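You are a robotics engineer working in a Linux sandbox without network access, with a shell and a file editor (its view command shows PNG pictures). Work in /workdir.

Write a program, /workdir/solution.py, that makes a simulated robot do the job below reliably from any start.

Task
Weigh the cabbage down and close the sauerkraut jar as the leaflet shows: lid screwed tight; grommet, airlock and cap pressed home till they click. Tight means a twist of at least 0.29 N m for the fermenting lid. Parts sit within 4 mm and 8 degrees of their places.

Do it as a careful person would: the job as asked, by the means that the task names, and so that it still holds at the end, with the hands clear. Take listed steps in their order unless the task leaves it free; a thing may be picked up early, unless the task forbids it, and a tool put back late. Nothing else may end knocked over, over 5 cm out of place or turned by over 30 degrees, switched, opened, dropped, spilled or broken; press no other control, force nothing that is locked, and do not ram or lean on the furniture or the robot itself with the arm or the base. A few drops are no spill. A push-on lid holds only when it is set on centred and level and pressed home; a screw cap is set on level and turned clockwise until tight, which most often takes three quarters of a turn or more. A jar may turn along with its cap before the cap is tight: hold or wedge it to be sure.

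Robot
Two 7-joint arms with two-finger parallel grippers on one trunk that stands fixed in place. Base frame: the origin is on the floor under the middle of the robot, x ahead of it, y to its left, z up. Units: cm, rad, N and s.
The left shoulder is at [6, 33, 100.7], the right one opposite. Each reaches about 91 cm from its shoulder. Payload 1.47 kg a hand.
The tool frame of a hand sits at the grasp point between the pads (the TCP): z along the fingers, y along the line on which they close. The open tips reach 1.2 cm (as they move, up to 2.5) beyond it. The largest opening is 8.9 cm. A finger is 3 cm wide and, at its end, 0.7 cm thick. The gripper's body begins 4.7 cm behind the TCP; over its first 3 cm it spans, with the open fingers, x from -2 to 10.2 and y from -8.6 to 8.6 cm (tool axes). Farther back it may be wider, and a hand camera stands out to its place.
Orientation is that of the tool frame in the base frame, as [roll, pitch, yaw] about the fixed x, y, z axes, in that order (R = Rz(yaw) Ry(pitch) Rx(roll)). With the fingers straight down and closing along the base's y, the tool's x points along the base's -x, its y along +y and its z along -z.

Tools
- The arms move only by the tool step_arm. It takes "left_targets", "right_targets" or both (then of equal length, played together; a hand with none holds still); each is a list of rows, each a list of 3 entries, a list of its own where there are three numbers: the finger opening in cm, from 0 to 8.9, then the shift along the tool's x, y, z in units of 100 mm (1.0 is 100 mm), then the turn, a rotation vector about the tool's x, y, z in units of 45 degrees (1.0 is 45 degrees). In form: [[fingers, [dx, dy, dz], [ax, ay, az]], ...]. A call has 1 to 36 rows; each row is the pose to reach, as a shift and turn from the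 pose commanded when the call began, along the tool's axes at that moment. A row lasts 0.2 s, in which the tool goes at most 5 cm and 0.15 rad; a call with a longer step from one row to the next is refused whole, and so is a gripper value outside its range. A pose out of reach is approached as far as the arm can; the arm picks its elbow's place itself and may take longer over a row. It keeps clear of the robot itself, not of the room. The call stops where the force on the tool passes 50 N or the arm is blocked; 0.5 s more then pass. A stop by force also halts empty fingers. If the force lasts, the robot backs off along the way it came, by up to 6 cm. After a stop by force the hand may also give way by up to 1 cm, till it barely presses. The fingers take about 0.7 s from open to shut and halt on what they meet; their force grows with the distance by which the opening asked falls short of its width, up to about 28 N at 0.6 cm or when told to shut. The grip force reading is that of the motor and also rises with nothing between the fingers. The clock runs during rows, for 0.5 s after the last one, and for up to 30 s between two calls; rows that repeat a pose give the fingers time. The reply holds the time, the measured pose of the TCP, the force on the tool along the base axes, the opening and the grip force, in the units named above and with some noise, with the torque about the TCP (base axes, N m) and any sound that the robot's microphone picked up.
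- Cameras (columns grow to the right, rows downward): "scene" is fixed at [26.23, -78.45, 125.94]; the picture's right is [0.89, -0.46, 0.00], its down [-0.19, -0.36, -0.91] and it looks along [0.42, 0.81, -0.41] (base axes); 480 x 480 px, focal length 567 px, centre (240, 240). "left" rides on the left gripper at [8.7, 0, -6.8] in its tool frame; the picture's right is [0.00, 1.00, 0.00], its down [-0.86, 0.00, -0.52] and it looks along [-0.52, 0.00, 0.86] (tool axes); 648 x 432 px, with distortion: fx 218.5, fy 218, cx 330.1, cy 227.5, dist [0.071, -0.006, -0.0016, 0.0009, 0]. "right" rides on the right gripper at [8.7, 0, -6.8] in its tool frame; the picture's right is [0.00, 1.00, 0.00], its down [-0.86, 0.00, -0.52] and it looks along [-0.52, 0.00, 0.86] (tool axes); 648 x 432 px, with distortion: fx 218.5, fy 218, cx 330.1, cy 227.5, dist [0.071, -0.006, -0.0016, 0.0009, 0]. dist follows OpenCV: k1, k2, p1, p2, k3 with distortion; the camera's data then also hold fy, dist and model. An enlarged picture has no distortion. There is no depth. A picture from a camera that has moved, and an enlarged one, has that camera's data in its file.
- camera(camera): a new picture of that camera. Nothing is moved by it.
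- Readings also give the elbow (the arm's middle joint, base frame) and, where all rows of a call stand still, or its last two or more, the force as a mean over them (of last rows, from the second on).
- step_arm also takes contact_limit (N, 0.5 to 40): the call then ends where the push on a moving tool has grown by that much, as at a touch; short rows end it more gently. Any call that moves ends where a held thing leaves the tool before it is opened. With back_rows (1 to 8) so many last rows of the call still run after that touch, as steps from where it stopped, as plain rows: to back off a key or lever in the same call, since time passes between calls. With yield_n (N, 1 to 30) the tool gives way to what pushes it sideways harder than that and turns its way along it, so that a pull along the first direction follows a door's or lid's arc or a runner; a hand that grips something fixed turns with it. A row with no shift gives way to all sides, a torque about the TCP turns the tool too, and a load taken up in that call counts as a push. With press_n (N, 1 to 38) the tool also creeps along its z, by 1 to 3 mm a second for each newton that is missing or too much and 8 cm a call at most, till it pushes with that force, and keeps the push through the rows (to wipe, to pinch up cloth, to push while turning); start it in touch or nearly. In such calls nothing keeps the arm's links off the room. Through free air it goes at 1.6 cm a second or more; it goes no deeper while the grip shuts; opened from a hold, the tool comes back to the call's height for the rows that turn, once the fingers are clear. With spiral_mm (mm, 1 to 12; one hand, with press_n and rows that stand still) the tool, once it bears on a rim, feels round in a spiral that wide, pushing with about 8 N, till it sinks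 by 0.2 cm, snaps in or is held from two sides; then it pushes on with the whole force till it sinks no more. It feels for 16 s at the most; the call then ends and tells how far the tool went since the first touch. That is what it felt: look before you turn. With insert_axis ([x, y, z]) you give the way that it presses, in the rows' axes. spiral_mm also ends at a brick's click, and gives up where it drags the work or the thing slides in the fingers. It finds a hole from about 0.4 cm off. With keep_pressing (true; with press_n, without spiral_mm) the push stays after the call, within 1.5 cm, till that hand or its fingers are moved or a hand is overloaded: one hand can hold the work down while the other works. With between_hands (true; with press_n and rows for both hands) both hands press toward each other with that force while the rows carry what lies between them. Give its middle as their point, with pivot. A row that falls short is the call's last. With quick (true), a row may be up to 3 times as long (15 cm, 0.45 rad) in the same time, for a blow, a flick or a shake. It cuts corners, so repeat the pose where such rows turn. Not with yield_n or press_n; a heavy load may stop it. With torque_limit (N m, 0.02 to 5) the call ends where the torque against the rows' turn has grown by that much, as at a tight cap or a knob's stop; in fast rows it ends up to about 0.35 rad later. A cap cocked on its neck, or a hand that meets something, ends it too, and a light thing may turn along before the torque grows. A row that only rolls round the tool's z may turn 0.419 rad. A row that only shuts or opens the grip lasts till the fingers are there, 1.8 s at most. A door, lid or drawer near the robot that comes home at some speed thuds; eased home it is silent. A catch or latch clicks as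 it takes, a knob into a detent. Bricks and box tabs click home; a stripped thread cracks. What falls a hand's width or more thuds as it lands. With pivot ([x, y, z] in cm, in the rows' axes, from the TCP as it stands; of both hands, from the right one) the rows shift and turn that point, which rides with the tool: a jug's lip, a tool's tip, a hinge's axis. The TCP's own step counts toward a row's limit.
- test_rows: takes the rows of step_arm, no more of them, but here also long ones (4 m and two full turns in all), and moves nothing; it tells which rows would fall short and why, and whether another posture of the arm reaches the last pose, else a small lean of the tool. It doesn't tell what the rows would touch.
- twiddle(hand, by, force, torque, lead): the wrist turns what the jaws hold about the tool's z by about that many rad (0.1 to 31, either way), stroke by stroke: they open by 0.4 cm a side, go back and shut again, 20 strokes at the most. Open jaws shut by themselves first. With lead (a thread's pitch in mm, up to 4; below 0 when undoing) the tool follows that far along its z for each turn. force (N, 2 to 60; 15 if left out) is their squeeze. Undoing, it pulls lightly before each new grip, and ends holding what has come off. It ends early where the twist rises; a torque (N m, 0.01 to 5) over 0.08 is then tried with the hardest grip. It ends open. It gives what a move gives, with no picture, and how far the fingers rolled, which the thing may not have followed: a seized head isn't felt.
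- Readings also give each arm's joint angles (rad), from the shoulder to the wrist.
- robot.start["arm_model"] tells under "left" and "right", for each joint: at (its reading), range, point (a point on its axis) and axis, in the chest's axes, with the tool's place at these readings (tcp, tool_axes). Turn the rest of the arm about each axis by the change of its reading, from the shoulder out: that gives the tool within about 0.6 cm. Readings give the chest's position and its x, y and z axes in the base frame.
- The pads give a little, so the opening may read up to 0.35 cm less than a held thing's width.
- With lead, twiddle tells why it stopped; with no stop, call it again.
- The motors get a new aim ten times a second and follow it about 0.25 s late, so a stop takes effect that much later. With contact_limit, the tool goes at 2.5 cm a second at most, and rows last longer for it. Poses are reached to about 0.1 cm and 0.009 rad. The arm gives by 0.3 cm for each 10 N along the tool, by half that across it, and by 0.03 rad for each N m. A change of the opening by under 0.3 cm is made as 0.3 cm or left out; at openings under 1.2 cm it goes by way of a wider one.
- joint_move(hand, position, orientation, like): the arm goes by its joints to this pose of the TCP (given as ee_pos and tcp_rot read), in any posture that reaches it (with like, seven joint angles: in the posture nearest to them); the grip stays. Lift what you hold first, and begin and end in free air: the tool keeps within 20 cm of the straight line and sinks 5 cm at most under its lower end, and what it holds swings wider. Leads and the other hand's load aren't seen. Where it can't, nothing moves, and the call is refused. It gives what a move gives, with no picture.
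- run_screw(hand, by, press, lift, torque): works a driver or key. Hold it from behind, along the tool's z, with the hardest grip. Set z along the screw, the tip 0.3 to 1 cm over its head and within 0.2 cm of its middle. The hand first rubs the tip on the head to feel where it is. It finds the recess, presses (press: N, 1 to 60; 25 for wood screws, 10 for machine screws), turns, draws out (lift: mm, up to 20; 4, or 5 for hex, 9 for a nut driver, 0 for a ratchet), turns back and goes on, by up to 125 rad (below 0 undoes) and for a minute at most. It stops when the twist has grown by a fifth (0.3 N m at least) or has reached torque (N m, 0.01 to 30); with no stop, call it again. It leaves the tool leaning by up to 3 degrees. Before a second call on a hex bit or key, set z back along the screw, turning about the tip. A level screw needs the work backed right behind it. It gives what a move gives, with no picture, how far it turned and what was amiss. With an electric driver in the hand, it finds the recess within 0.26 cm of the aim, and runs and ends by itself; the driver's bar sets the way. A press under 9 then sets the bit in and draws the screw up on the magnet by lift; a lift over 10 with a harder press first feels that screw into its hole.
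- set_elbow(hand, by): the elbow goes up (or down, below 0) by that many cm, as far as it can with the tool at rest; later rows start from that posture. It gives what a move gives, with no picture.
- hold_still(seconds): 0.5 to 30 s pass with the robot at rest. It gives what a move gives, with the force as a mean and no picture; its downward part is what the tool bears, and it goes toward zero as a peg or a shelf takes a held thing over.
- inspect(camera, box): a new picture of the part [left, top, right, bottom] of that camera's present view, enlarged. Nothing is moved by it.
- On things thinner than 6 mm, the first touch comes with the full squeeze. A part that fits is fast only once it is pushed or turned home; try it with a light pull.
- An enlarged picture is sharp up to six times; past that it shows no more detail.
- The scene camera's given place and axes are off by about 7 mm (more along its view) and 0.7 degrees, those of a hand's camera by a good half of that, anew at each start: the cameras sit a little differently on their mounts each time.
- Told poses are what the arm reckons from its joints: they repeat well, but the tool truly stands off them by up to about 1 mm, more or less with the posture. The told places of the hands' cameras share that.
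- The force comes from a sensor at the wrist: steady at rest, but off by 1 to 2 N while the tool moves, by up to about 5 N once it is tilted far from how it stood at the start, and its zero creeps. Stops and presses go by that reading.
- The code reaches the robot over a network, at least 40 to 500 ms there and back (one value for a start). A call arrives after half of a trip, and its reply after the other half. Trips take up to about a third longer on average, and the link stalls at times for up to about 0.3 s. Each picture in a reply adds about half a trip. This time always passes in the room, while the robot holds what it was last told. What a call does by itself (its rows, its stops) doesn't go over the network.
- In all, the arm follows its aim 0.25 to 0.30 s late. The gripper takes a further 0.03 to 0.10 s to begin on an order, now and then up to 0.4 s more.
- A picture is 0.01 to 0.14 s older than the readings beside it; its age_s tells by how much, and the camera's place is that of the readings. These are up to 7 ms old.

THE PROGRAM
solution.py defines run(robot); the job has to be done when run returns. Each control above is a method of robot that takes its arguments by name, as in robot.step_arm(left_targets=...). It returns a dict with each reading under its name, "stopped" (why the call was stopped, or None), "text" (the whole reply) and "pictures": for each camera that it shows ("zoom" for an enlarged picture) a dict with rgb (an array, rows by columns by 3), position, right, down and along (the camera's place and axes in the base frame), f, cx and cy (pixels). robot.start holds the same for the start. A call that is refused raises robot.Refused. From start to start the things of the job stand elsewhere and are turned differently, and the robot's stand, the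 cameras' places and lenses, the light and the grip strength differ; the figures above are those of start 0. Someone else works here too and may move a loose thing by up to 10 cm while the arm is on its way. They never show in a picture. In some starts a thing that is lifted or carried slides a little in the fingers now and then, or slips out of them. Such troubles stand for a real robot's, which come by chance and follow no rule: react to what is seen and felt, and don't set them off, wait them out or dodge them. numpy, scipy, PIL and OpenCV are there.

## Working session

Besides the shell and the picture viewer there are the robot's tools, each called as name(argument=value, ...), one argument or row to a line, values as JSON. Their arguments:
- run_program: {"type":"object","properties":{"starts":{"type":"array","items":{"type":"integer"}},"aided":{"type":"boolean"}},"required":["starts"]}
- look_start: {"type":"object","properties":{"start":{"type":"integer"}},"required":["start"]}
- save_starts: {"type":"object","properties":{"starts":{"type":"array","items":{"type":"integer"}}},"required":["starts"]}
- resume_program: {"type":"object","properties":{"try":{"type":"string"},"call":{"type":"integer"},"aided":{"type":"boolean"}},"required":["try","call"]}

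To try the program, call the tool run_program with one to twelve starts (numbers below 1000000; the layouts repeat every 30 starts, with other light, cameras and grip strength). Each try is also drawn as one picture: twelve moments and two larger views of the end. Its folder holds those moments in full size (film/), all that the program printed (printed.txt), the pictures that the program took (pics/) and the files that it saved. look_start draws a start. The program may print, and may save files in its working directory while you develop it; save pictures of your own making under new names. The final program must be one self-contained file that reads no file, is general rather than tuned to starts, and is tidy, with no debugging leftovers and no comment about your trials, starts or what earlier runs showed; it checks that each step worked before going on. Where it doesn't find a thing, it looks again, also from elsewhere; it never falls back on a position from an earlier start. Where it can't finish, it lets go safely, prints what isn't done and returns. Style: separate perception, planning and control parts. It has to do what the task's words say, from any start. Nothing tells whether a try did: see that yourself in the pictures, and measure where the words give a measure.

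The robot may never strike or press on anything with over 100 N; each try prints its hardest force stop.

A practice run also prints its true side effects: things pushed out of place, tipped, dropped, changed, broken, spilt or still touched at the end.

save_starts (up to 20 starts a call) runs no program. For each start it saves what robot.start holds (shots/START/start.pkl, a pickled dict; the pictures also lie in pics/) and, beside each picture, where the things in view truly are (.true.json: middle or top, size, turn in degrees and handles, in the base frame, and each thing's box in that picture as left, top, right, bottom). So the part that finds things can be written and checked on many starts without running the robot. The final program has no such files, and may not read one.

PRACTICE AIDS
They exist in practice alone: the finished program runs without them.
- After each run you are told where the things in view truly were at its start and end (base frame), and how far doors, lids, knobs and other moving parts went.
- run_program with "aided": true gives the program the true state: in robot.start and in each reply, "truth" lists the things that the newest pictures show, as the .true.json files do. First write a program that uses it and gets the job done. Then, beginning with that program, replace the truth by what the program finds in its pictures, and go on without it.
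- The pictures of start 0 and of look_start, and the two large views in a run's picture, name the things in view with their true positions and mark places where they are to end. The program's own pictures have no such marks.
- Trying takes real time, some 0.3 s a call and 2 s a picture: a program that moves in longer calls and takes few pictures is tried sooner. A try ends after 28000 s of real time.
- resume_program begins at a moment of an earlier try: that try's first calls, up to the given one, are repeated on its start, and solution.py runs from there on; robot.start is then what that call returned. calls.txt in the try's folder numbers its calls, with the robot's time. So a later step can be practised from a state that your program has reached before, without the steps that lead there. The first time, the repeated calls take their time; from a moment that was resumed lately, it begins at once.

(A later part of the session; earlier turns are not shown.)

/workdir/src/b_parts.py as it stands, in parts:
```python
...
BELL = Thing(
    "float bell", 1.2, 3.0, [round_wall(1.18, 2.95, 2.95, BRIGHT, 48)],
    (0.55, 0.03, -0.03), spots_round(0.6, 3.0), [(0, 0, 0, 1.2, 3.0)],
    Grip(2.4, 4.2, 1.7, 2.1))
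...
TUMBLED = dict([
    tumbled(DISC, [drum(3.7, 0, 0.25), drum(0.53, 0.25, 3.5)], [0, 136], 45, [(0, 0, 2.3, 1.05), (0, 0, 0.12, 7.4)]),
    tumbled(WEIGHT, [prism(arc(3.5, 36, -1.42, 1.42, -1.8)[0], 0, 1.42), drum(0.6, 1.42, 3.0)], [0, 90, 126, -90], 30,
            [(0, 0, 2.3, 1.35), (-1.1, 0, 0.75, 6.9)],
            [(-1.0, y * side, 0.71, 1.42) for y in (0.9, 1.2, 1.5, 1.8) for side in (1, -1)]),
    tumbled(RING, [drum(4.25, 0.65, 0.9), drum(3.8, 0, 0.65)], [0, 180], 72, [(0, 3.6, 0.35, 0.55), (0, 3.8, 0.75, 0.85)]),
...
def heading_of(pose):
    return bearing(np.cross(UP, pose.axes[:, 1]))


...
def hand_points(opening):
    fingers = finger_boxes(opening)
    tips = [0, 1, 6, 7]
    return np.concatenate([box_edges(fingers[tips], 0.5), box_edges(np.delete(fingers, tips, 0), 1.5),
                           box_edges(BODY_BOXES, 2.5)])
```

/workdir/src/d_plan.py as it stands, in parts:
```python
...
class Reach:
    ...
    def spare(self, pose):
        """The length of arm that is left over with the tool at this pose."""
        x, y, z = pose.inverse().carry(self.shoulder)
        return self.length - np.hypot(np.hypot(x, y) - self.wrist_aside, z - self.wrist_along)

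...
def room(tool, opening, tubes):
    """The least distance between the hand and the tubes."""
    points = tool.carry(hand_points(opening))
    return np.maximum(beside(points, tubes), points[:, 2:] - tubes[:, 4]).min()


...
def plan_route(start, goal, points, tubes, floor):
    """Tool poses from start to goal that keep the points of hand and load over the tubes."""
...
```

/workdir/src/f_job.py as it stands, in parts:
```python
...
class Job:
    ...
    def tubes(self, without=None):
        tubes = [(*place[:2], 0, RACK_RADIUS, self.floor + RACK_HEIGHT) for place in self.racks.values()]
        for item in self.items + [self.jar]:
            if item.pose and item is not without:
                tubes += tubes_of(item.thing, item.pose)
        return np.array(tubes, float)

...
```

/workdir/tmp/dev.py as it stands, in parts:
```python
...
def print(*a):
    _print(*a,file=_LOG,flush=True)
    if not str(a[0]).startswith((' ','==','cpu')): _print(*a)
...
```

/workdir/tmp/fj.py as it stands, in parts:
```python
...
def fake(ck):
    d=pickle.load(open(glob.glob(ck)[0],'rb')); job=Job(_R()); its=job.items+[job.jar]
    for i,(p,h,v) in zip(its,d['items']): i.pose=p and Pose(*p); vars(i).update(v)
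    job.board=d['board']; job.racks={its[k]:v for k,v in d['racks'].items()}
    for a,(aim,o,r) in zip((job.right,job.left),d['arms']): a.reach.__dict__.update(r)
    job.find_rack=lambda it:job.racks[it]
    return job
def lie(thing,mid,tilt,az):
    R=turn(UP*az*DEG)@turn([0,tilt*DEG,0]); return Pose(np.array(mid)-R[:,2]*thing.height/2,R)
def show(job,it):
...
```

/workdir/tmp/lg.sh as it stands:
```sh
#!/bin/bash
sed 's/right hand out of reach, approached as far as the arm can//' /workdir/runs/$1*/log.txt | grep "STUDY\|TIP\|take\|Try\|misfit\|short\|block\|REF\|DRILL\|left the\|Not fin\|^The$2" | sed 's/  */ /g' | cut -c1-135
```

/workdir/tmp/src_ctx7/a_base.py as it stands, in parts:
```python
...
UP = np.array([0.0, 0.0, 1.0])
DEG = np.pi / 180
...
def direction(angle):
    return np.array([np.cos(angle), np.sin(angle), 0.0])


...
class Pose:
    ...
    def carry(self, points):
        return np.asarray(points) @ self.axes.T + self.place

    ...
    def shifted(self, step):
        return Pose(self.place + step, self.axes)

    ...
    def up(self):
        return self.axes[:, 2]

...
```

run_program(
  starts=[70,71,72,73,74,75,76,77],
  aided=true,
)

```text
start 70: the program ran to its end; ended at 774 s after 359 calls; force stops 0; side effects: none; picture: runs/066_start70/film.png
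truly, at the start (base frame, cm): press disc middle [62.5, 3.5, 76.7], turned -90.0 degrees; half weight middle [62.5, 12.4, 76.5], turned -90.0 degrees; half weight middle [73.0, 12.4, 76.5], turned -90.0 degrees; sealing ring middle [62.5, -7.6, 75.4], turned -90.0 degrees; float bell middle [60.0, -29.0, 76.5], turned -90.0 degrees; fermenting lid middle [62.5, -19.8, 76.6], turned -90.0 degrees; rubber grommet middle [74.0, -25.0, 77.4], turned -90.0 degrees; airlock cup middle [74.0, -30.8, 78.9], turned -90.0 degrees; dust cap middle [66.5, -31.2, 75.6], turned -90.0 degrees
truly, at the end (base frame, cm): press disc middle [81.7, -9.1, 85.3], turned -93.0 degrees; half weight middle [81.7, -6.9, 85.4], turned 88.0 degrees; half weight middle [81.5, -11.2, 85.4], turned -94.0 degrees; sealing ring middle [81.6, -9.0, 87.3], turned -91.0 degrees; float bell middle [81.4, -9.0, 93.1], turned -89.0 degrees; fermenting lid middle [81.5, -9.0, 88.0], turned 152.0 degrees; rubber grommet middle [81.5, -9.0, 89.7], turned -60.0 degrees; airlock cup middle [81.5, -9.0, 92.2], turned -89.0 degrees; dust cap middle [81.5, -9.0, 95.5], turned -90.0 degrees; slate slab middle [73.5, -9.0, 75.7], turned -90.0 degrees; sauerkraut jar middle [81.5, -9.0, 81.3], turned -94.0 degrees
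Trying again: the lid slipped out of the fingers.
The lid is tight; it bore 0.56 N m.
Trying again: the grommet slipped out of the fingers.
The jar is closed.

start 71: the program ran to its end; ended at 780 s after 329 calls; force stops 0; side effects: none; picture: runs/066_start71/film.png
truly, at the start (base frame, cm): press disc middle [62.5, 3.5, 76.7], turned -90.0 degrees; half weight middle [62.5, 12.4, 76.5], turned -90.0 degrees; half weight middle [73.0, 12.4, 76.5], turned -90.0 degrees; sealing ring middle [62.5, -7.6, 75.4], turned -90.0 degrees; float bell middle [60.0, -29.0, 76.5], turned -90.0 degrees; fermenting lid middle [62.5, -19.8, 76.6], turned -90.0 degrees; rubber grommet middle [74.0, -25.0, 77.4], turned -90.0 degrees; airlock cup middle [74.0, -30.8, 78.9], turned -90.0 degrees; dust cap middle [66.5, -31.2, 75.6], turned -90.0 degrees
truly, at the end (base frame, cm): press disc middle [81.6, -9.0, 85.3], turned -90.0 degrees; half weight middle [81.5, -6.9, 85.4], turned 93.0 degrees; half weight middle [81.5, -11.1, 85.4], turned -89.0 degrees; sealing ring middle [81.5, -8.9, 87.3], turned -86.0 degrees; float bell middle [60.0, -29.0, 76.5], turned -90.0 degrees; fermenting lid middle [71.7, -20.2, 77.1], turned 78.0 degrees; rubber grommet middle [74.0, -25.1, 77.4], turned -91.0 degrees; airlock cup middle [74.0, -30.8, 78.9], turned -90.0 degrees; dust cap middle [66.5, -31.2, 75.6], turned -90.0 degrees; slate slab middle [73.5, -9.0, 75.7], turned -90.0 degrees; sauerkraut jar middle [81.5, -9.0, 81.3], turned -90.0 degrees
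Trying again: the lid slipped out of the fingers.
The lid does not sit right yet.
Trying again: the fingers missed the lid.
Trying again: the fingers missed the lid.
Trying again: the fingers missed the lid.
Trying again: the lid slipped out of the fingers.
Not finished: the lid could not be picked up. Not fitted: lid, grommet, airlock cup, float bell, dust cap.

start 72: the program ran to its end; ended at 1761 s after 870 calls; force stops 1, the hardest at 77 N; side effects: w kraut jar tipped; picture: runs/066_start72/film.png
truly, at the start (base frame, cm): press disc middle [62.5, 3.5, 76.7], turned -90.0 degrees; half weight middle [62.5, 12.4, 76.5], turned -90.0 degrees; half weight middle [73.0, 12.4, 76.5], turned -90.0 degrees; sealing ring middle [62.5, -7.6, 75.4], turned -90.0 degrees; float bell middle [60.0, -29.0, 76.5], turned -90.0 degrees; fermenting lid middle [62.5, -19.8, 76.6], turned -90.0 degrees; rubber grommet middle [74.0, -25.0, 77.4], turned -90.0 degrees; airlock cup middle [74.0, -30.8, 78.9], turned -90.0 degrees; dust cap middle [66.5, -31.2, 75.6], turned -90.0 degrees
truly, at the end (base frame, cm): press disc middle [82.8, -3.5, 80.5], turned -90.0 degrees; half weight middle [83.1, -3.3, 78.4], turned 24.0 degrees; half weight middle [81.5, -3.3, 82.1], turned 180.0 degrees; sealing ring middle [83.0, -1.7, 81.0], turned -56.0 degrees; float bell middle [80.7, -13.1, 85.7], turned -112.0 degrees; fermenting lid middle [83.0, -1.1, 81.1], turned 173.0 degrees; rubber grommet middle [83.2, 0.6, 81.2], turned -16.0 degrees; airlock cup middle [83.4, 3.0, 81.5], turned -51.0 degrees; dust cap middle [66.5, -31.2, 75.6], turned -90.0 degrees; slate slab middle [73.5, -9.0, 75.7], turned -90.0 degrees; sauerkraut jar middle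 [82.2, -7.7, 80.3], turned -88.0 degrees
Trying again: the press disc slipped out of the fingers.
The lid is tight; it bore 0.43 N m.
Trying again: the grommet slipped out of the fingers.
The grommet does not sit right yet.
Trying again: the float bell slipped out of the fingers.
The float bell does not sit right yet.
The float bell does not sit right yet.
The float bell does not sit right yet.
The float bell does not sit right yet.
The float bell does not sit right yet.
Not finished: the float bell cannot be reached. Not fitted: float bell, dust cap.

start 73: the program ran to its end; ended at 640 s after 375 calls; force stops 0; side effects: none; picture: runs/066_start73/film.png
truly, at the start (base frame, cm): press disc middle [62.5, 3.5, 76.7], turned -90.0 degrees; half weight middle [62.5, 12.4, 76.5], turned -90.0 degrees; half weight middle [73.0, 12.4, 76.5], turned -90.0 degrees; sealing ring middle [62.5, -7.6, 75.4], turned -90.0 degrees; float bell middle [60.0, -29.0, 76.5], turned -90.0 degrees; fermenting lid middle [62.5, -19.8, 76.6], turned -90.0 degrees; rubber grommet middle [74.0, -25.0, 77.4], turned -90.0 degrees; airlock cup middle [74.0, -30.8, 78.9], turned -90.0 degrees; dust cap middle [66.5, -31.2, 75.6], turned -90.0 degrees
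truly, at the end (base frame, cm): press disc middle [81.5, -9.0, 85.3], turned -72.0 degrees; half weight middle [81.9, -7.0, 85.4], turned 86.0 degrees; half weight middle [81.3, -11.2, 85.4], turned -96.0 degrees; sealing ring middle [81.5, -9.0, 87.3], turned -89.0 degrees; float bell middle [81.6, -9.2, 93.1], turned -86.0 degrees; fermenting lid middle [81.5, -9.0, 88.0], turned 174.0 degrees; rubber grommet middle [81.5, -9.0, 89.6], turned -58.0 degrees; airlock cup middle [81.5, -9.0, 92.2], turned -86.0 degrees; dust cap middle [81.5, -9.0, 95.5], turned -90.0 degrees; slate slab middle [73.5, -9.0, 75.7], turned -90.0 degrees; sauerkraut jar middle [81.5, -9.0, 81.3], turned -94.0 degrees
Trying again: the press disc slipped out of the fingers.
Trying again: the lid slipped out of the fingers.
The lid is tight; it bore 0.45 N m.
The jar is closed.

start 74: the program ran to its end; ended at 1420 s after 761 calls; force stops 0; side effects: none; picture: runs/066_start74/film.png
truly, at the start (base frame, cm): press disc middle [62.5, 3.5, 76.7], turned -90.0 degrees; half weight middle [62.5, 12.4, 76.5], turned -90.0 degrees; half weight middle [73.0, 12.4, 76.5], turned -90.0 degrees; sealing ring middle [62.5, -7.6, 75.4], turned -90.0 degrees; float bell middle [60.0, -29.0, 76.5], turned -90.0 degrees; fermenting lid middle [62.5, -19.8, 76.6], turned -90.0 degrees; rubber grommet middle [74.0, -25.0, 77.4], turned -90.0 degrees; airlock cup middle [74.0, -30.8, 78.9], turned -90.0 degrees; dust cap middle [66.5, -31.2, 75.6], turned -90.0 degrees
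truly, at the end (base frame, cm): press disc middle [81.7, -9.0, 85.3], turned -93.0 degrees; half weight middle [82.1, -7.0, 85.4], turned 81.0 degrees; half weight middle [81.4, -11.1, 85.4], turned -95.0 degrees; sealing ring middle [81.6, -9.1, 87.3], turned -94.0 degrees; float bell middle [81.4, -8.9, 93.1], turned -93.0 degrees; fermenting lid middle [81.5, -9.0, 88.0], turned 179.0 degrees; rubber grommet middle [81.5, -9.0, 89.6], turned -58.0 degrees; airlock cup middle [81.5, -9.0, 92.2], turned -100.0 degrees; dust cap middle [81.5, -9.0, 95.5], turned -90.0 degrees; slate slab middle [73.5, -9.0, 75.7], turned -90.0 degrees; sauerkraut jar middle [81.5, -9.0, 81.3], turned -94.0 degrees
Trying again: the lid slipped out of the fingers.
The lid does not sit right yet.
The lid is tight; it bore 0.57 N m.
The grommet has caught on the rim; lining it up again.
The grommet has caught on the rim; lining it up again.
The grommet has caught on the rim; lining it up again.
The grommet has caught on the rim; lining it up again.
The grommet has caught on the rim; lining it up again.
The grommet has caught on the rim; lining it up again.
Trying again: the grommet does not go in.
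Trying again: the airlock cup slipped out of the fingers.
The airlock cup does not sit right yet.
The float bell has caught on the rim; lining it up again.
The float bell has caught on the rim; lining it up again.
The float bell has caught on the rim; lining it up again.
The float bell has caught on the rim; lining it up again.
The float bell has caught on the rim; lining it up again.
The float bell has caught on the rim; lining it up again.
Trying again: the float bell does not go in.
The float bell has caught on the rim; lining it up again.
The float bell has caught on the rim; lining it up again.
The float bell has caught on the rim; lining it up again.
The float bell has caught on the rim; lining it up again.
The float bell has caught on the rim; lining it up again.
The dust cap has caught on the rim; lining it up again.
The jar is closed.

start 75: the program ran to its end; ended at 1300 s after 633 calls; force stops 0; side effects: none; picture: runs/066_start75/film.png
truly, at the start (base frame, cm): press disc middle [62.5, 3.5, 76.7], turned -90.0 degrees; half weight middle [62.5, 12.4, 76.5], turned -90.0 degrees; half weight middle [73.0, 12.4, 76.5], turned -90.0 degrees; sealing ring middle [62.5, -7.6, 75.4], turned -90.0 degrees; float bell middle [60.0, -29.0, 76.5], turned -90.0 degrees; fermenting lid middle [62.5, -19.8, 76.6], turned -90.0 degrees; rubber grommet middle [74.0, -25.0, 77.4], turned -90.0 degrees; airlock cup middle [74.0, -30.8, 78.9], turned -90.0 degrees; dust cap middle [66.5, -31.2, 75.6], turned -90.0 degrees
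truly, at the end (base frame, cm): press disc middle [81.7, -9.1, 85.3], turned -92.0 degrees; half weight middle [81.9, -6.9, 85.4], turned 88.0 degrees; half weight middle [81.6, -11.1, 85.4], turned -93.0 degrees; sealing ring middle [81.6, -9.0, 87.3], turned -82.0 degrees; fermenting lid middle [81.5, -9.0, 88.0], turned -174.0 degrees; rubber grommet middle [81.5, -9.0, 89.6], turned -59.0 degrees; airlock cup middle [81.5, -9.0, 92.2], turned -174.0 degrees; dust cap middle [81.5, -9.0, 95.5], turned 37.0 degrees; slate slab middle [73.5, -9.0, 75.7], turned -90.0 degrees; sauerkraut jar middle [81.5, -9.0, 81.3], turned -94.0 degrees
Trying again: the press disc slipped out of the fingers.
Trying again: the sealing ring slipped out of the fingers.
Trying again: the sealing ring slipped out of the fingers.
Trying again: the lid slipped out of the fingers.
The lid does not sit right yet.
The lid is tight; it bore 0.42 N m.
Trying again: the airlock cup slipped out of the fingers.
Trying again: the airlock cup slipped out of the fingers.
The airlock cup does not sit right yet.
Trying again: the dust cap slipped out of the fingers.
The jar is closed.

start 76: the program ran to its end; ended at 900 s after 512 calls; force stops 0; side effects: none; picture: runs/066_start76/film.png
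truly, at the start (base frame, cm): press disc middle [62.5, 3.5, 76.7], turned -90.0 degrees; half weight middle [62.5, 12.4, 76.5], turned -90.0 degrees; half weight middle [73.0, 12.4, 76.5], turned -90.0 degrees; sealing ring middle [62.5, -7.6, 75.4], turned -90.0 degrees; float bell middle [60.0, -29.0, 76.5], turned -90.0 degrees; fermenting lid middle [62.5, -19.8, 76.6], turned -90.0 degrees; rubber grommet middle [74.0, -25.0, 77.4], turned -90.0 degrees; airlock cup middle [74.0, -30.8, 78.9], turned -90.0 degrees; dust cap middle [66.5, -31.2, 75.6], turned -90.0 degrees
truly, at the end (base frame, cm): press disc middle [81.6, -9.1, 85.3], turned -96.0 degrees; half weight middle [81.7, -7.0, 85.4], turned 85.0 degrees; half weight middle [81.4, -11.1, 85.4], turned -96.0 degrees; sealing ring middle [81.4, -9.0, 87.3], turned -79.0 degrees; float bell middle [81.4, -9.0, 93.1], turned -162.0 degrees; fermenting lid middle [81.5, -9.0, 88.0], turned -175.0 degrees; rubber grommet middle [81.5, -9.0, 89.7], turned -48.0 degrees; airlock cup middle [81.5, -9.0, 92.2], turned -87.0 degrees; dust cap middle [81.5, -9.0, 95.5], turned -90.0 degrees; slate slab middle [73.5, -9.0, 75.7], turned -90.0 degrees; sauerkraut jar middle [81.5, -9.0, 81.3], turned -94.0 degrees
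Trying again: the half weight slipped out of the fingers.
Trying again: the sealing ring slipped out of the fingers.
Trying again: the lid slipped out of the fingers.
The lid is tight; it bore 0.49 N m.
Trying again: the grommet slipped out of the fingers.
The grommet does not sit right yet.
Trying again: the airlock cup slipped out of the fingers.
Trying again: the float bell slipped out of the fingers.
The float bell does not sit right yet.
The jar is closed.

start 77: the program ran to its end; ended at 950 s after 549 calls; force stops 0; side effects: none; picture: runs/066_start77/film.png
truly, at the start (base frame, cm): press disc middle [62.5, 3.5, 76.7], turned -90.0 degrees; half weight middle [62.5, 12.4, 76.5], turned -90.0 degrees; half weight middle [73.0, 12.4, 76.5], turned -90.0 degrees; sealing ring middle [62.5, -7.6, 75.4], turned -90.0 degrees; float bell middle [60.0, -29.0, 76.5], turned -90.0 degrees; fermenting lid middle [62.5, -19.8, 76.6], turned -90.0 degrees; rubber grommet middle [74.0, -25.0, 77.4], turned -90.0 degrees; airlock cup middle [74.0, -30.8, 78.9], turned -90.0 degrees; dust cap middle [66.5, -31.2, 75.6], turned -90.0 degrees
truly, at the end (base frame, cm): press disc middle [81.4, -9.0, 85.3], turned -88.0 degrees; half weight middle [81.5, -7.0, 85.4], turned 88.0 degrees; half weight middle [81.3, -11.0, 85.4], turned -96.0 degrees; sealing ring middle [81.5, -9.0, 87.3], turned -90.0 degrees; float bell middle [81.4, -9.2, 93.1], turned -87.0 degrees; fermenting lid middle [81.5, -9.0, 88.0], turned 164.0 degrees; rubber grommet middle [81.5, -9.0, 89.7], turned -49.0 degrees; airlock cup middle [81.5, -9.0, 92.2], turned -86.0 degrees; dust cap middle [81.5, -9.0, 95.5], turned -90.0 degrees; slate slab middle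 [73.5, -9.0, 75.7], turned -90.0 degrees; sauerkraut jar middle [81.5, -9.0, 81.3], turned -93.0 degrees
Trying again: the press disc slipped out of the fingers.
The press disc does not sit right yet.
The lid is tight; it bore 0.57 N m.
Trying again: the grommet slipped out of the fingers.
The grommet has caught on the rim; lining it up again.
The grommet has caught on the rim; lining it up again.
The grommet has caught on the rim; lining it up again.
The grommet has caught on the rim; lining it up again.
The grommet has caught on the rim; lining it up again.
The grommet has caught on the rim; lining it up again.
Trying again: the grommet does not go in.
Trying again: the airlock cup slipped out of the fingers.
The airlock cup does not sit right yet.
The dust cap has caught on the rim; lining it up again.
The jar is closed.
```

```bash
cd /workdir; grep -n "DRILL drop float" runs/066_start72/log.txt; awk '/DRILL drop float/{f=1} f' runs/066_start72/log.txt | sed 's/right hand out of reach, approached as far as the arm can//; s/  */ /g' | grep -v "UNWIND\|unwind\|posture" | cut -c1-150 | head -64
```

```text
160:   [346] DRILL drop float bell at [ 74.26 -14.03  93.48]
 [346] DRILL drop float bell at [ 74.26 -14.03 93.48]
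Trying again: the float bell slipped out of the fingers.
 [360] STUDY float bell mid [ 73.23 -18.72 76.05] tilt 90.9 az -75 score 0.96 open -0.03 err [ 0.03 -0.02 -0.15] Ttilt 89
 TIP float bell 91->0 w 2.4 h -75 lean -25 -> h 30 lean 66 spot [74.38 6.53 74.87] drop 0.47 merit 3.7 cpu 1.8
 [363] take w 2.41 f 16.2 q [-0.05 1.1 0.25 0.93 0.22 1.21 1.29]
 [365] [': row 7 (row 7: the arm is stretched; short by 0.6 cm and 0.035 rad)'] z 91.16
 [366] ['stopped in row 19 (right hand): the force on the tool passed its limit at 77 N (the readings are from after the stop)'] z 85.42
 [371] ['stopped in row 14 (right hand): CONTACT'] z 77.37
 [371] lower left 0.10 foot [74.38 6.53 75.2 ]
 [385] STUDY float bell mid [72.42 5.63 76.33] tilt 1.3 az -1 score 0.79 open -0.73 err [ 0.02 0.03 -0.17] Ttilt 0
 [387] measure at bell [72.43 5.63 75.08] s 1.00 d [0.04 0.01 0.26] tilt 0.0 err [0.03 0.03 0.08] Ttilt 0
 [390] pick_up at bell [72.46 5.61 74.87] s 1.00 d [ 0.04 -0.03 0. ] tilt 0.0 err [ 0.06 0.01 -0.13] Ttilt 0
 [392] pick_up h 20->20 lean 31 goal [81.57 -9.03 91.51] merit 4.7 w 2.38 f 16.6 q [-0.13 -0.05 0.38]
 [394] HELD at bell [78.1 -9.91 97.58] s 1.00 d [-0.02 -0.01 0. ] tilt 0.0 err [ 0.1 -0.01 -0.12] Ttilt 0
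 [394] measure_bas ock cup [81.57 -9.03 88.41] s 0.00 d [0. 0. 0.] tilt 0 err [ -1.93 -12.03 10.56] Ttilt 83
 [398] lower left -0.07 foot [81.56 -9.04 93.5 ]
 [399] ['heard: thud'] z 98.7
 [402] misfit at bell [81.49 -8.67 91.59] s 0.33 d [-0.08 0.36 0.09] tilt 0.0 err [-3.01 13.33 16.89] Ttilt 90
The float bell does not sit right yet.
 [412] STUDY float bell mid [83.06 -3.93 92.96] tilt 85.0 az 99 score 0.18 open -0.20 err [-1.44 18.07 16.76] Ttilt 90
 [420] STUDY float bell mid [83.15 -5.15 88.81] tilt 174.5 az -73 score 0.12 open -0.57 err [-1.35 16.85 12.61] Ttilt 90
 [432] STUDY float bell mid [ 84.49 -22.01 76.05] tilt 90.4 az 81 score 0.94 open -0.25 err [-0.01 -0.01 -0.15] Ttilt 90
 TIP float bell 90->0 w 2.4 h 0 lean 65 -> h 70 lean -25 spot [ 64.38 -19.47 74.87] drop 0.00 merit 6.4 cpu 2.5
 TIP float bell 90->90 w 3.0 h -9 lean 30 -> h 90 lean 30 spot [ 64.38 -19.47 74.87] drop 0.00 merit 2.6 cpu 2.9
 [436] take w 2.95 f 16.6 q [ 0.3 1.1 -0.23 1.1 0.01 0.46 0.4 ]
 [440] lower left 0.10 foot [ 65.88 -19.55 76.03]
 [452] STUDY float bell mid [ 64.49 -19.54 76.06] tilt 90.6 az -180 score 0.87 open -0.04 err [ 0.09 -0.04 -0.14] Ttilt 90
 TIP float bell 91->0 w 2.4 h 0 lean 65 -> h 70 lean -26 spot [ 64.38 -19.47 74.87] drop 0.00 merit 6.4 cpu 1.5
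 [457] take w 2.38 f 16.6 q [ 0.29 0.89 0.13 2.24 0.4 -1.16 -0.11]
 [465] ['stopped in row 14 (right hand): CONTACT'] z 78.1
 [467] lower left 0.17 foot [ 64.43 -19.46 74.88]
 [479] STUDY float bell mid [ 64.56 -19.31 76.33] tilt 0.7 az -45 score 0.94 open -0.73 err [ 0.06 -0.01 -0.17] Ttilt 0
 [481] measure at bell [ 64.55 -19.3 75.11] s 1.00 d [ 0.01 -0.01 0.27] tilt 0.0 err [ 0.05 -0. 0.11] Ttilt 0
 [484] pick_up at bell [ 64.52 -19.31 74.87] s 1.00 d [-0.03 -0.01 0. ] tilt 0.0 err [ 0.02 -0.01 -0.13] Ttilt 0
 [486] pick_up h 20->20 lean 31 goal [81.57 -9.03 91.51] merit 4.7 w 2.41 f 16.9 q [ 0.2 -0.01 0. ]
 [488] HELD at bell [78.16 -9.89 97.48] s 0.96 d [-0. 0.02 0. ] tilt 0.1 err [ 0.05 0.01 -0.12] Ttilt 0
 [488] measure_bas ock cup [81.57 -9.03 88.41] s 0.00 d [0. 0. 0.] tilt 0 err [ -1.93 -12.03 10.56] Ttilt 83
 [494] lower left -0.03 foot [81.58 -8.96 93.7 ]
 [495] ['heard: thud'] z 98.72
 [498] misfit at bell [81.56 -8.65 91.58] s 0.35 d [-0.01 0.38 0.07] tilt 0.0 err [ 0.66 10.55 16.58] Ttilt 180
The float bell does not sit right yet.
 [508] STUDY float bell mid [81.22 -5.28 93.1 ] tilt 171.8 az -141 score 0.16 open -0.08 err [ 0.32 13.92 16.6 ] Ttilt 180
 [516] STUDY float bell mid [82.89 -5.47 89.1 ] tilt 93.1 az -98 score 0.15 open -0.25 err [ 1.99 13.73 12.6 ] Ttilt 180
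 [532] STUDY float bell mid [ 54.73 -19.17 76.54] tilt 97.9 az 179 score 0.07 open 0.00 err [-26.17 0.03 0.04] Ttilt 180
 [562] STUDY float bell mid [ 80.96 -19.19 76.42] tilt 179.0 az 38 score 0.80 open -0.75 err [ 0.06 0.01 -0.08] Ttilt 180
 TIP float bell 92->0 w 2.4 h -10 lean 65 -> h 70 lean -27 spot [ 64.38 -19.47 74.87] drop 0.00 merit 6.9 cpu 2.0
 TIP float bell 179->92 w 2.4 h 0 lean 65 -> h -10 lean -24 spot [ 64.38 -19.47 74.87] drop 0.46 merit 1.0 cpu 7.5
 [569] take w 2.3 f 16.3 q [ 0.53 1.14 -0.35 1.63 0.3 -0.65 0.2 ]
 [577] lower left 0.11 foot [ 65.86 -19.71 76.48]
 [579] [': row 6 (row 6: the arm is stretched; short by 0.8 cm and 0.0 rad)'] z 80.84
 [589] STUDY float bell mid [ 64.77 -18.87 76.04] tilt 90.2 az 169 score 0.84 open -0.07 err [ 0.07 0.03 -0.16] Ttilt 90
 TIP float bell 90->0 w 2.4 h -11 lean 65 -> h 70 lean -25 spot [ 64.38 -19.47 74.87] drop 0.00 merit 6.3 cpu 1.5
 [595] take w 2.38 f 17.1 q [ 0.95 0.97 -0.43 2.19 0.75 -0.85 0.26]
 [604] ['stopped in row 14 (right hand): CONTACT'] z 78.11
 [606] lower left 0.23 foot [ 64.24 -19.47 74.9 ]
 [618] STUDY float bell mid [ 64.36 -19.3 76.31] tilt 0.7 az 180 score 0.87 open -0.74 err [ 0.06 -0. -0.19] Ttilt 0
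 [620] measure at bell [ 64.37 -19.32 75.09] s 1.00 d [-0.01 -0.01 0.28] tilt 0.0 err [ 0.07 -0.02 0.09] Ttilt 0
 [623] pick_up at bell [ 64.34 -19.26 74.87] s 1.00 d [-0.03 0.06 0. ] tilt 0.0 err [ 0.04 0.04 -0.13] Ttilt 0
 [625] pick_up h 20->20 lean 31 goal [81.57 -9.03 91.51] merit 4.7 w 2.38 f 16.8 q [0.19 0.02 0.01]
 [627] HELD at bell [78.18 -9.99 97.48] s 0.96 d [-0.03 -0. 0. ] tilt 0.0 err [ 0.08 0.01 -0.12] Ttilt 0
 [627] measure_bas ock cup [81.57 -9.03 88.41] s 0.00 d [0. 0. 0.] tilt 0 err [ -1.93 -12.03 10.56] Ttilt 83
 [630] lower left -0.11 foot [81.54 -9.06 93.56]
 [631] ['heard: thud'] z 98.71
 [634] misfit at bell [81.57 -8.74 91.6 ] s 0.33 d [-0.01 0.29 0.09] tilt 0.0 err [-4.23 9.96 16.9 ] Ttilt 89
```

```bash
cd /workdir; sed -n '162,174p' runs/066_start72/log.txt | cut -c1-230; sed -n '362,369p' runs/066_start72/calls.txt | cut -c1-200; ls runs/066_start72/ck*
cat > tmp/t56.py <<'E'
exec(open('/workdir/tmp/fj.py').read())
job=fake('/workdir/runs/066_start72/ck_*_float_bell.pkl'); it=job.bell; it.fallen=True
it.pose=lie(BELL,(73.23,-18.72,76.05),90.9,-75); r=show(job,it)
pts=np.concatenate([hand_points(2.4),r.held.carry(TUMBLED[BELL].surface)[::7]]); tubes=job.tubes(without=it)
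R=plan_route(r.grasp.shifted(3*UP),r.put.shifted(3*UP),pts,tubes,job.floor)
for p in R: print(p.place,'h %.0f lean %.0f'%(heading_of(p)/DEG,np.arctan2(p.up@direction(heading_of(p)),-p.up[2])/DEG),'spare %.1f room %.1f'%(job.right.reach.spare(p),room(p,2.4,tubes)))
E
python3 tmp/t56.py
```

```text
   [360] STUDY float bell mid [ 73.23 -18.72  76.05] tilt 90.9 az -75 score 0.96 open -0.03 err [ 0.03 -0.02 -0.15] Ttilt 89
   TIP float bell 91->0 w 2.4 h -75 lean -25 -> h 30 lean 66 spot [74.38  6.53 74.87] drop 0.47 merit 3.7 cpu 1.8
   [363] take w 2.41 f 16.2 q [-0.05  1.1   0.25  0.93  0.22  1.21  1.29]
      [365] ['right hand out of reach, approached as far as the arm can: row 7 (row 7: the arm is stretched; short by 0.6 cm and 0.035 rad)'] z 91.16
      [366] ['stopped in row 19 (right hand): the force on the tool passed its limit at 77 N (the readings are from after the stop)'] z 85.42
   UNWIND from [ 0.47  0.84 -0.12  1.44 -0.53  0.17  1.48]
   posture from [-0.12  0.13  0.54  1.89 -0.1   0.61  0.06]
   [368] unwind [ 0.38  0.1   0.02  1.85 -0.01  0.65  0.  ]
      [371] ['stopped in row 14 (right hand): CONTACT'] z 77.37
   [371] lower left 0.10 foot [74.38  6.53 75.2 ]
   UNWIND from [ 0.57  1.03 -0.07  1.74 -0.02 -0.78  0.08]
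   posture from [ 0.59  0.49 -0.07  2.28  0.01 -1.29  0.03]
   [375] unwind [ 0.56  0.1  -0.04  1.85  0.01  0.65 -0.01]
362 701.1 s step_arm
363 703.0 s step_arm
364 704.6 s step_arm
365 706.8 s step_arm
366 711.3 s step_arm
367 714.7 s step_arm
368 716.4 s joint_move
369 720.2 s step_arm
runs/066_start72/ck_127_sealing_ring.pkl
runs/066_start72/ck_150_lid.pkl
runs/066_start72/ck_168_tighten.pkl
runs/066_start72/ck_267_grommet.pkl
runs/066_start72/ck_28_press_disc.pkl
runs/066_start72/ck_310_airlock_cup.pkl
runs/066_start72/ck_337_float_bell.pkl
runs/066_start72/ck_70_half_weight.pkl
runs/066_start72/ck_88_half_weight.pkl
float bell mid [ 73.23 -18.72  76.05] tilt 91 az -75: ->0 w 2.4 skew 0 h -75 lean -25 -> h 30 lean 66 spot [74.38  6.53 74.87] merit 3.7 cpu 1.5
[ 73.41 -19.39  87.69] h -75 lean -25 spare 1.5 room 4.5
[ 73.36 -18.08  89.69] h -69 lean -20 spare 0.5 room 3.7
[ 73.32 -16.77  91.69] h -64 lean -15 spare -0.3 room 3.5
[ 73.27 -15.47  93.69] h -58 lean -11 spare -1.0 room 2.7
[ 73.22 -14.16  93.69] h -53 lean -6 spare -0.8 room 1.8
[ 73.18 -12.85  93.69] h -47 lean -1 spare -0.3 room 1.6
[ 73.13 -11.54  93.62] h -42 lean 4 spare 0.4 room 2.6
[ 73.08 -10.23  92.37] h -36 lean 8 spare 1.7 room 1.9
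[73.04 -8.93 91.93] h -31 lean 13 spare 3.0 room 1.7
[72.99 -7.62 91.83] h -25 lean 18 spare 4.3 room 1.9
[72.94 -6.31 91.61] h -20 lean 23 spare 5.8 room 2.0
[72.9  -5.   91.12] h -14 lean 28 spare 7.4 room 2.2
[72.85 -3.69 90.86] h -9 lean 32 spare 9.0 room 2.4
[72.8  -2.39 89.2 ] h -3 lean 37 spare 10.6 room 2.2
[72.76 -1.08 88.52] h 2 lean 42 spare 11.8 room 2.8
[72.71  0.23 86.52] h 8 lean 47 spare 12.7 room 3.9
[72.66  1.54 84.52] h 13 lean 52 spare 13.1 room 4.8
[72.62  2.85 82.52] h 19 lean 56 spare 12.8 room 4.9
[72.57  4.16 80.52] h 24 lean 61 spare 11.8 room 4.8
[72.52  5.46 80.5 ] h 30 lean 66 spare 10.9 room 5.1
[72.52  5.46 80.5 ] h 30 lean 66 spare 10.9 room 5.1
```

```bash
cd /workdir; cat > solution.py <<'E'
def run(robot):
    print([l for l in robot.start['text'].split('\n') if l.startswith(('right_','stop','heard','right hand'))])
    r=robot.camera(camera='scene')
    print([(t['name'],t['centre'],t.get('tilt')) for t in r['truth'] if t['name'] in('sauerkraut jar','airlock cup','float bell')])
E
```

```text
(no output)
```

resume_program(
  try="066_start72",
  call=366,
  aided=true,
)

```text
start 72: the program ran to its end; ended at 712 s after 1 calls; force stops 1, the hardest at 77 N; side effects: w kraut jar tipped; w jar lid is still touched; w airlock bell is still touched; picture: runs/067_start72/film.png
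truly, at the start (base frame, cm): press disc middle [62.5, 3.5, 76.7], turned -90.0 degrees; half weight middle [62.5, 12.4, 76.5], turned -90.0 degrees; half weight middle [73.0, 12.4, 76.5], turned -90.0 degrees; sealing ring middle [62.5, -7.6, 75.4], turned -90.0 degrees; float bell middle [60.0, -29.0, 76.5], turned -90.0 degrees; fermenting lid middle [62.5, -19.8, 76.6], turned -90.0 degrees; rubber grommet middle [74.0, -25.0, 77.4], turned -90.0 degrees; airlock cup middle [74.0, -30.8, 78.9], turned -90.0 degrees; dust cap middle [66.5, -31.2, 75.6], turned -90.0 degrees
truly, at the end (base frame, cm): press disc middle [83.0, -3.5, 80.5], turned -45.0 degrees; half weight middle [83.2, -3.3, 78.4], turned 31.0 degrees; half weight middle [81.9, -3.3, 82.1], turned 179.0 degrees; sealing ring middle [83.2, -1.7, 80.9], turned -41.0 degrees; float bell middle [78.6, -2.9, 84.6], turned 13.0 degrees; fermenting lid middle [83.2, -1.1, 81.0], turned 173.0 degrees; rubber grommet middle [83.4, 0.6, 81.2], turned -14.0 degrees; airlock cup middle [83.7, 3.1, 81.4], turned -38.0 degrees; dust cap middle [66.5, -31.2, 75.6], turned -90.0 degrees; sauerkraut jar middle [82.5, -7.7, 80.3], turned -63.0 degrees; slate slab middle [73.5, -9.0, 75.7], turned -90.0 degrees; airlock leaflet middle [105.4, -8.3, 87.3], turned -84.0 degrees; orange t-shirt middle [76.1, 34.3, 77.2], its own corners (two of the hem, then the upper outer ends) [[76.6, 26.4, 74.1], [75.7, 33.6, 74.1], [85.9, 39.2, 74.1], [68.4, 28.8, 74.1]], the middle of its top edge [78.3, 42.6, 74.5], 21% lying open
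['right_ee_pos: [77.68, -3.06, 85.4]', 'right_tcp_rot: [-2.6, -0.527, -0.714]', 'right_wrist_force: [-1.5, -0.4, 1.8]', 'right_wrist_torque: [-0.03, -0.06, -0.03]', 'right_grip_width: 2.38', 'right_gripper_force: 14.7', 'right_joint angles: [0.471, 0.843, -0.12, 1.44, -0.532, 0.169, 1.484]', 'right_elbow: [28.89, -22.01, 116.32]', 'stops so far: 1, the hardest at 77 N', 'stopped in row 19 (right hand): the force on the tool passed its limit at 77 N (the readings are from after the stop); the commanded pose is now the measured one']
[('float bell', [78.6, -2.9, 84.6], 62), ('airlock cup', [83.7, 3.1, 81.4], 84), ('sauerkraut jar', [82.5, -7.7, 80.3], 84)]
```

resume_program(
  try="066_start72",
  call=365,
  aided=true,
)

```text
start 72: the program ran to its end; ended at 707 s after 1 calls; force stops 0; side effects: w airlock bell is still touched; picture: runs/068_start72/film.png
truly, at the start (base frame, cm): press disc middle [62.5, 3.5, 76.7], turned -90.0 degrees; half weight middle [62.5, 12.4, 76.5], turned -90.0 degrees; half weight middle [73.0, 12.4, 76.5], turned -90.0 degrees; sealing ring middle [62.5, -7.6, 75.4], turned -90.0 degrees; float bell middle [60.0, -29.0, 76.5], turned -90.0 degrees; fermenting lid middle [62.5, -19.8, 76.6], turned -90.0 degrees; rubber grommet middle [74.0, -25.0, 77.4], turned -90.0 degrees; airlock cup middle [74.0, -30.8, 78.9], turned -90.0 degrees; dust cap middle [66.5, -31.2, 75.6], turned -90.0 degrees
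truly, at the end (base frame, cm): press disc middle [81.6, -9.1, 85.3], turned -88.0 degrees; half weight middle [81.9, -7.0, 85.4], turned 87.0 degrees; half weight middle [81.4, -11.0, 85.4], turned -95.0 degrees; sealing ring middle [81.6, -9.1, 87.3], turned -90.0 degrees; float bell middle [73.1, -16.7, 89.0], turned -128.0 degrees; fermenting lid middle [81.5, -9.0, 88.0], turned 171.0 degrees; rubber grommet middle [81.5, -9.0, 89.7], turned -57.0 degrees; airlock cup middle [81.5, -9.0, 92.2], turned -85.0 degrees; dust cap middle [66.5, -31.2, 75.6], turned -90.0 degrees; sauerkraut jar middle [81.5, -9.0, 81.3], turned -94.0 degrees; slate slab middle [73.5, -9.0, 75.7], turned -90.0 degrees; airlock leaflet middle [105.4, -8.3, 87.3], turned -84.0 degrees
['right_ee_pos: [73.17, -17.09, 91.14]', 'right_tcp_rot: [-3.142, 0.292, -1.142]', 'right_wrist_force: [-0.5, 0.4, 0.2]', 'right_wrist_torque: [-0.05, -0.07, 0.0]', 'right_grip_width: 2.41', 'right_gripper_force: 16.4', 'right_joint angles: [0.089, 1.171, 0.213, 0.396, 0.086, 1.656, 1.325]', 'right_elbow: [34.79, -29.31, 107.42]', 'right hand out of reach, approached as far as the arm can: row 7 (row 7: the arm is stretched; short by 0.6 cm and 0.035 rad)']
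[('float bell', [73.1, -16.7, 89.0], 80), ('airlock cup', [81.5, -9.0, 92.2], 0), ('sauerkraut jar', [81.5, -9.0, 81.3], 0)]
```

```bash
cd /workdir; grep -c "out of reach" runs/04[567]*/log.txt | grep -v ":0"; grep -h "out of reach" runs/0[456]*/log.txt | sed 's/.*row [0-9]*: //; s/; short.*//' | sort | uniq -c
```

```text
      1 joint 1, 6 at its end (1 is at the shoulder)
      1 joint 3, 5, 6 at its end (1 is at the shoulder)
      4 joint 5 at its end (1 is at the shoulder)
      2 joint 6 at its end (1 is at the shoulder)
      6 joint 6, 7 at its end (1 is at the shoulder)
     18 the arm is stretched
      3 the arm would meet the robot's body
```

```bash
cd /workdir; cat > solution.py <<'E'
import numpy as np
from scipy.spatial.transform import Rotation as R
def run(robot):
    def show(r): print([l for l in r['text'].split('\n') if l.startswith(('right_ee','right_tcp','stop','right hand'))],r['stopped'])
    show(robot.step_arm(right_targets=[[1.7,[0,0,0],[0,0,0]]]*2))
    M=R.from_euler('xyz',robot.start['right_tcp_rot']).as_matrix()
    d=(M.T@[-.4,0,0]).tolist()
    show(robot.step_arm(right_targets=[[1.7,d,[0,0,0]]]*3))
E
```

```text
(no output)
```

resume_program(
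  try="066_start72",
  call=365,
)

```text
start 72: the program ran to its end; ended at 710 s after 2 calls; force stops 0; side effects: w airlock bell is still touched; picture: runs/069_start72/film.png
truly, at the start (base frame, cm): press disc middle [62.5, 3.5, 76.7], turned -90.0 degrees; half weight middle [62.5, 12.4, 76.5], turned -90.0 degrees; half weight middle [73.0, 12.4, 76.5], turned -90.0 degrees; sealing ring middle [62.5, -7.6, 75.4], turned -90.0 degrees; float bell middle [60.0, -29.0, 76.5], turned -90.0 degrees; fermenting lid middle [62.5, -19.8, 76.6], turned -90.0 degrees; rubber grommet middle [74.0, -25.0, 77.4], turned -90.0 degrees; airlock cup middle [74.0, -30.8, 78.9], turned -90.0 degrees; dust cap middle [66.5, -31.2, 75.6], turned -90.0 degrees
truly, at the end (base frame, cm): press disc middle [81.6, -9.1, 85.3], turned -88.0 degrees; half weight middle [81.9, -7.0, 85.4], turned 87.0 degrees; half weight middle [81.4, -11.0, 85.4], turned -95.0 degrees; float bell middle [69.1, -16.7, 89.1], turned -128.0 degrees; fermenting lid middle [81.5, -9.0, 88.0], turned 171.0 degrees; rubber grommet middle [81.5, -9.0, 89.7], turned -57.0 degrees; airlock cup middle [81.5, -9.0, 92.2], turned -85.0 degrees; dust cap middle [66.5, -31.2, 75.6], turned -90.0 degrees; slate slab middle [73.5, -9.0, 75.7], turned -90.0 degrees; sauerkraut jar middle [81.5, -9.0, 81.3], turned -94.0 degrees; airlock leaflet middle [105.4, -8.3, 87.3], turned -84.0 degrees
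['right_ee_pos: [73.2, -17.07, 91.14]', 'right_tcp_rot: [-3.142, 0.29, -1.142]'] None
['right_ee_pos: [69.21, -17.13, 91.15]', 'right_tcp_rot: [-3.142, 0.292, -1.142]'] None
```

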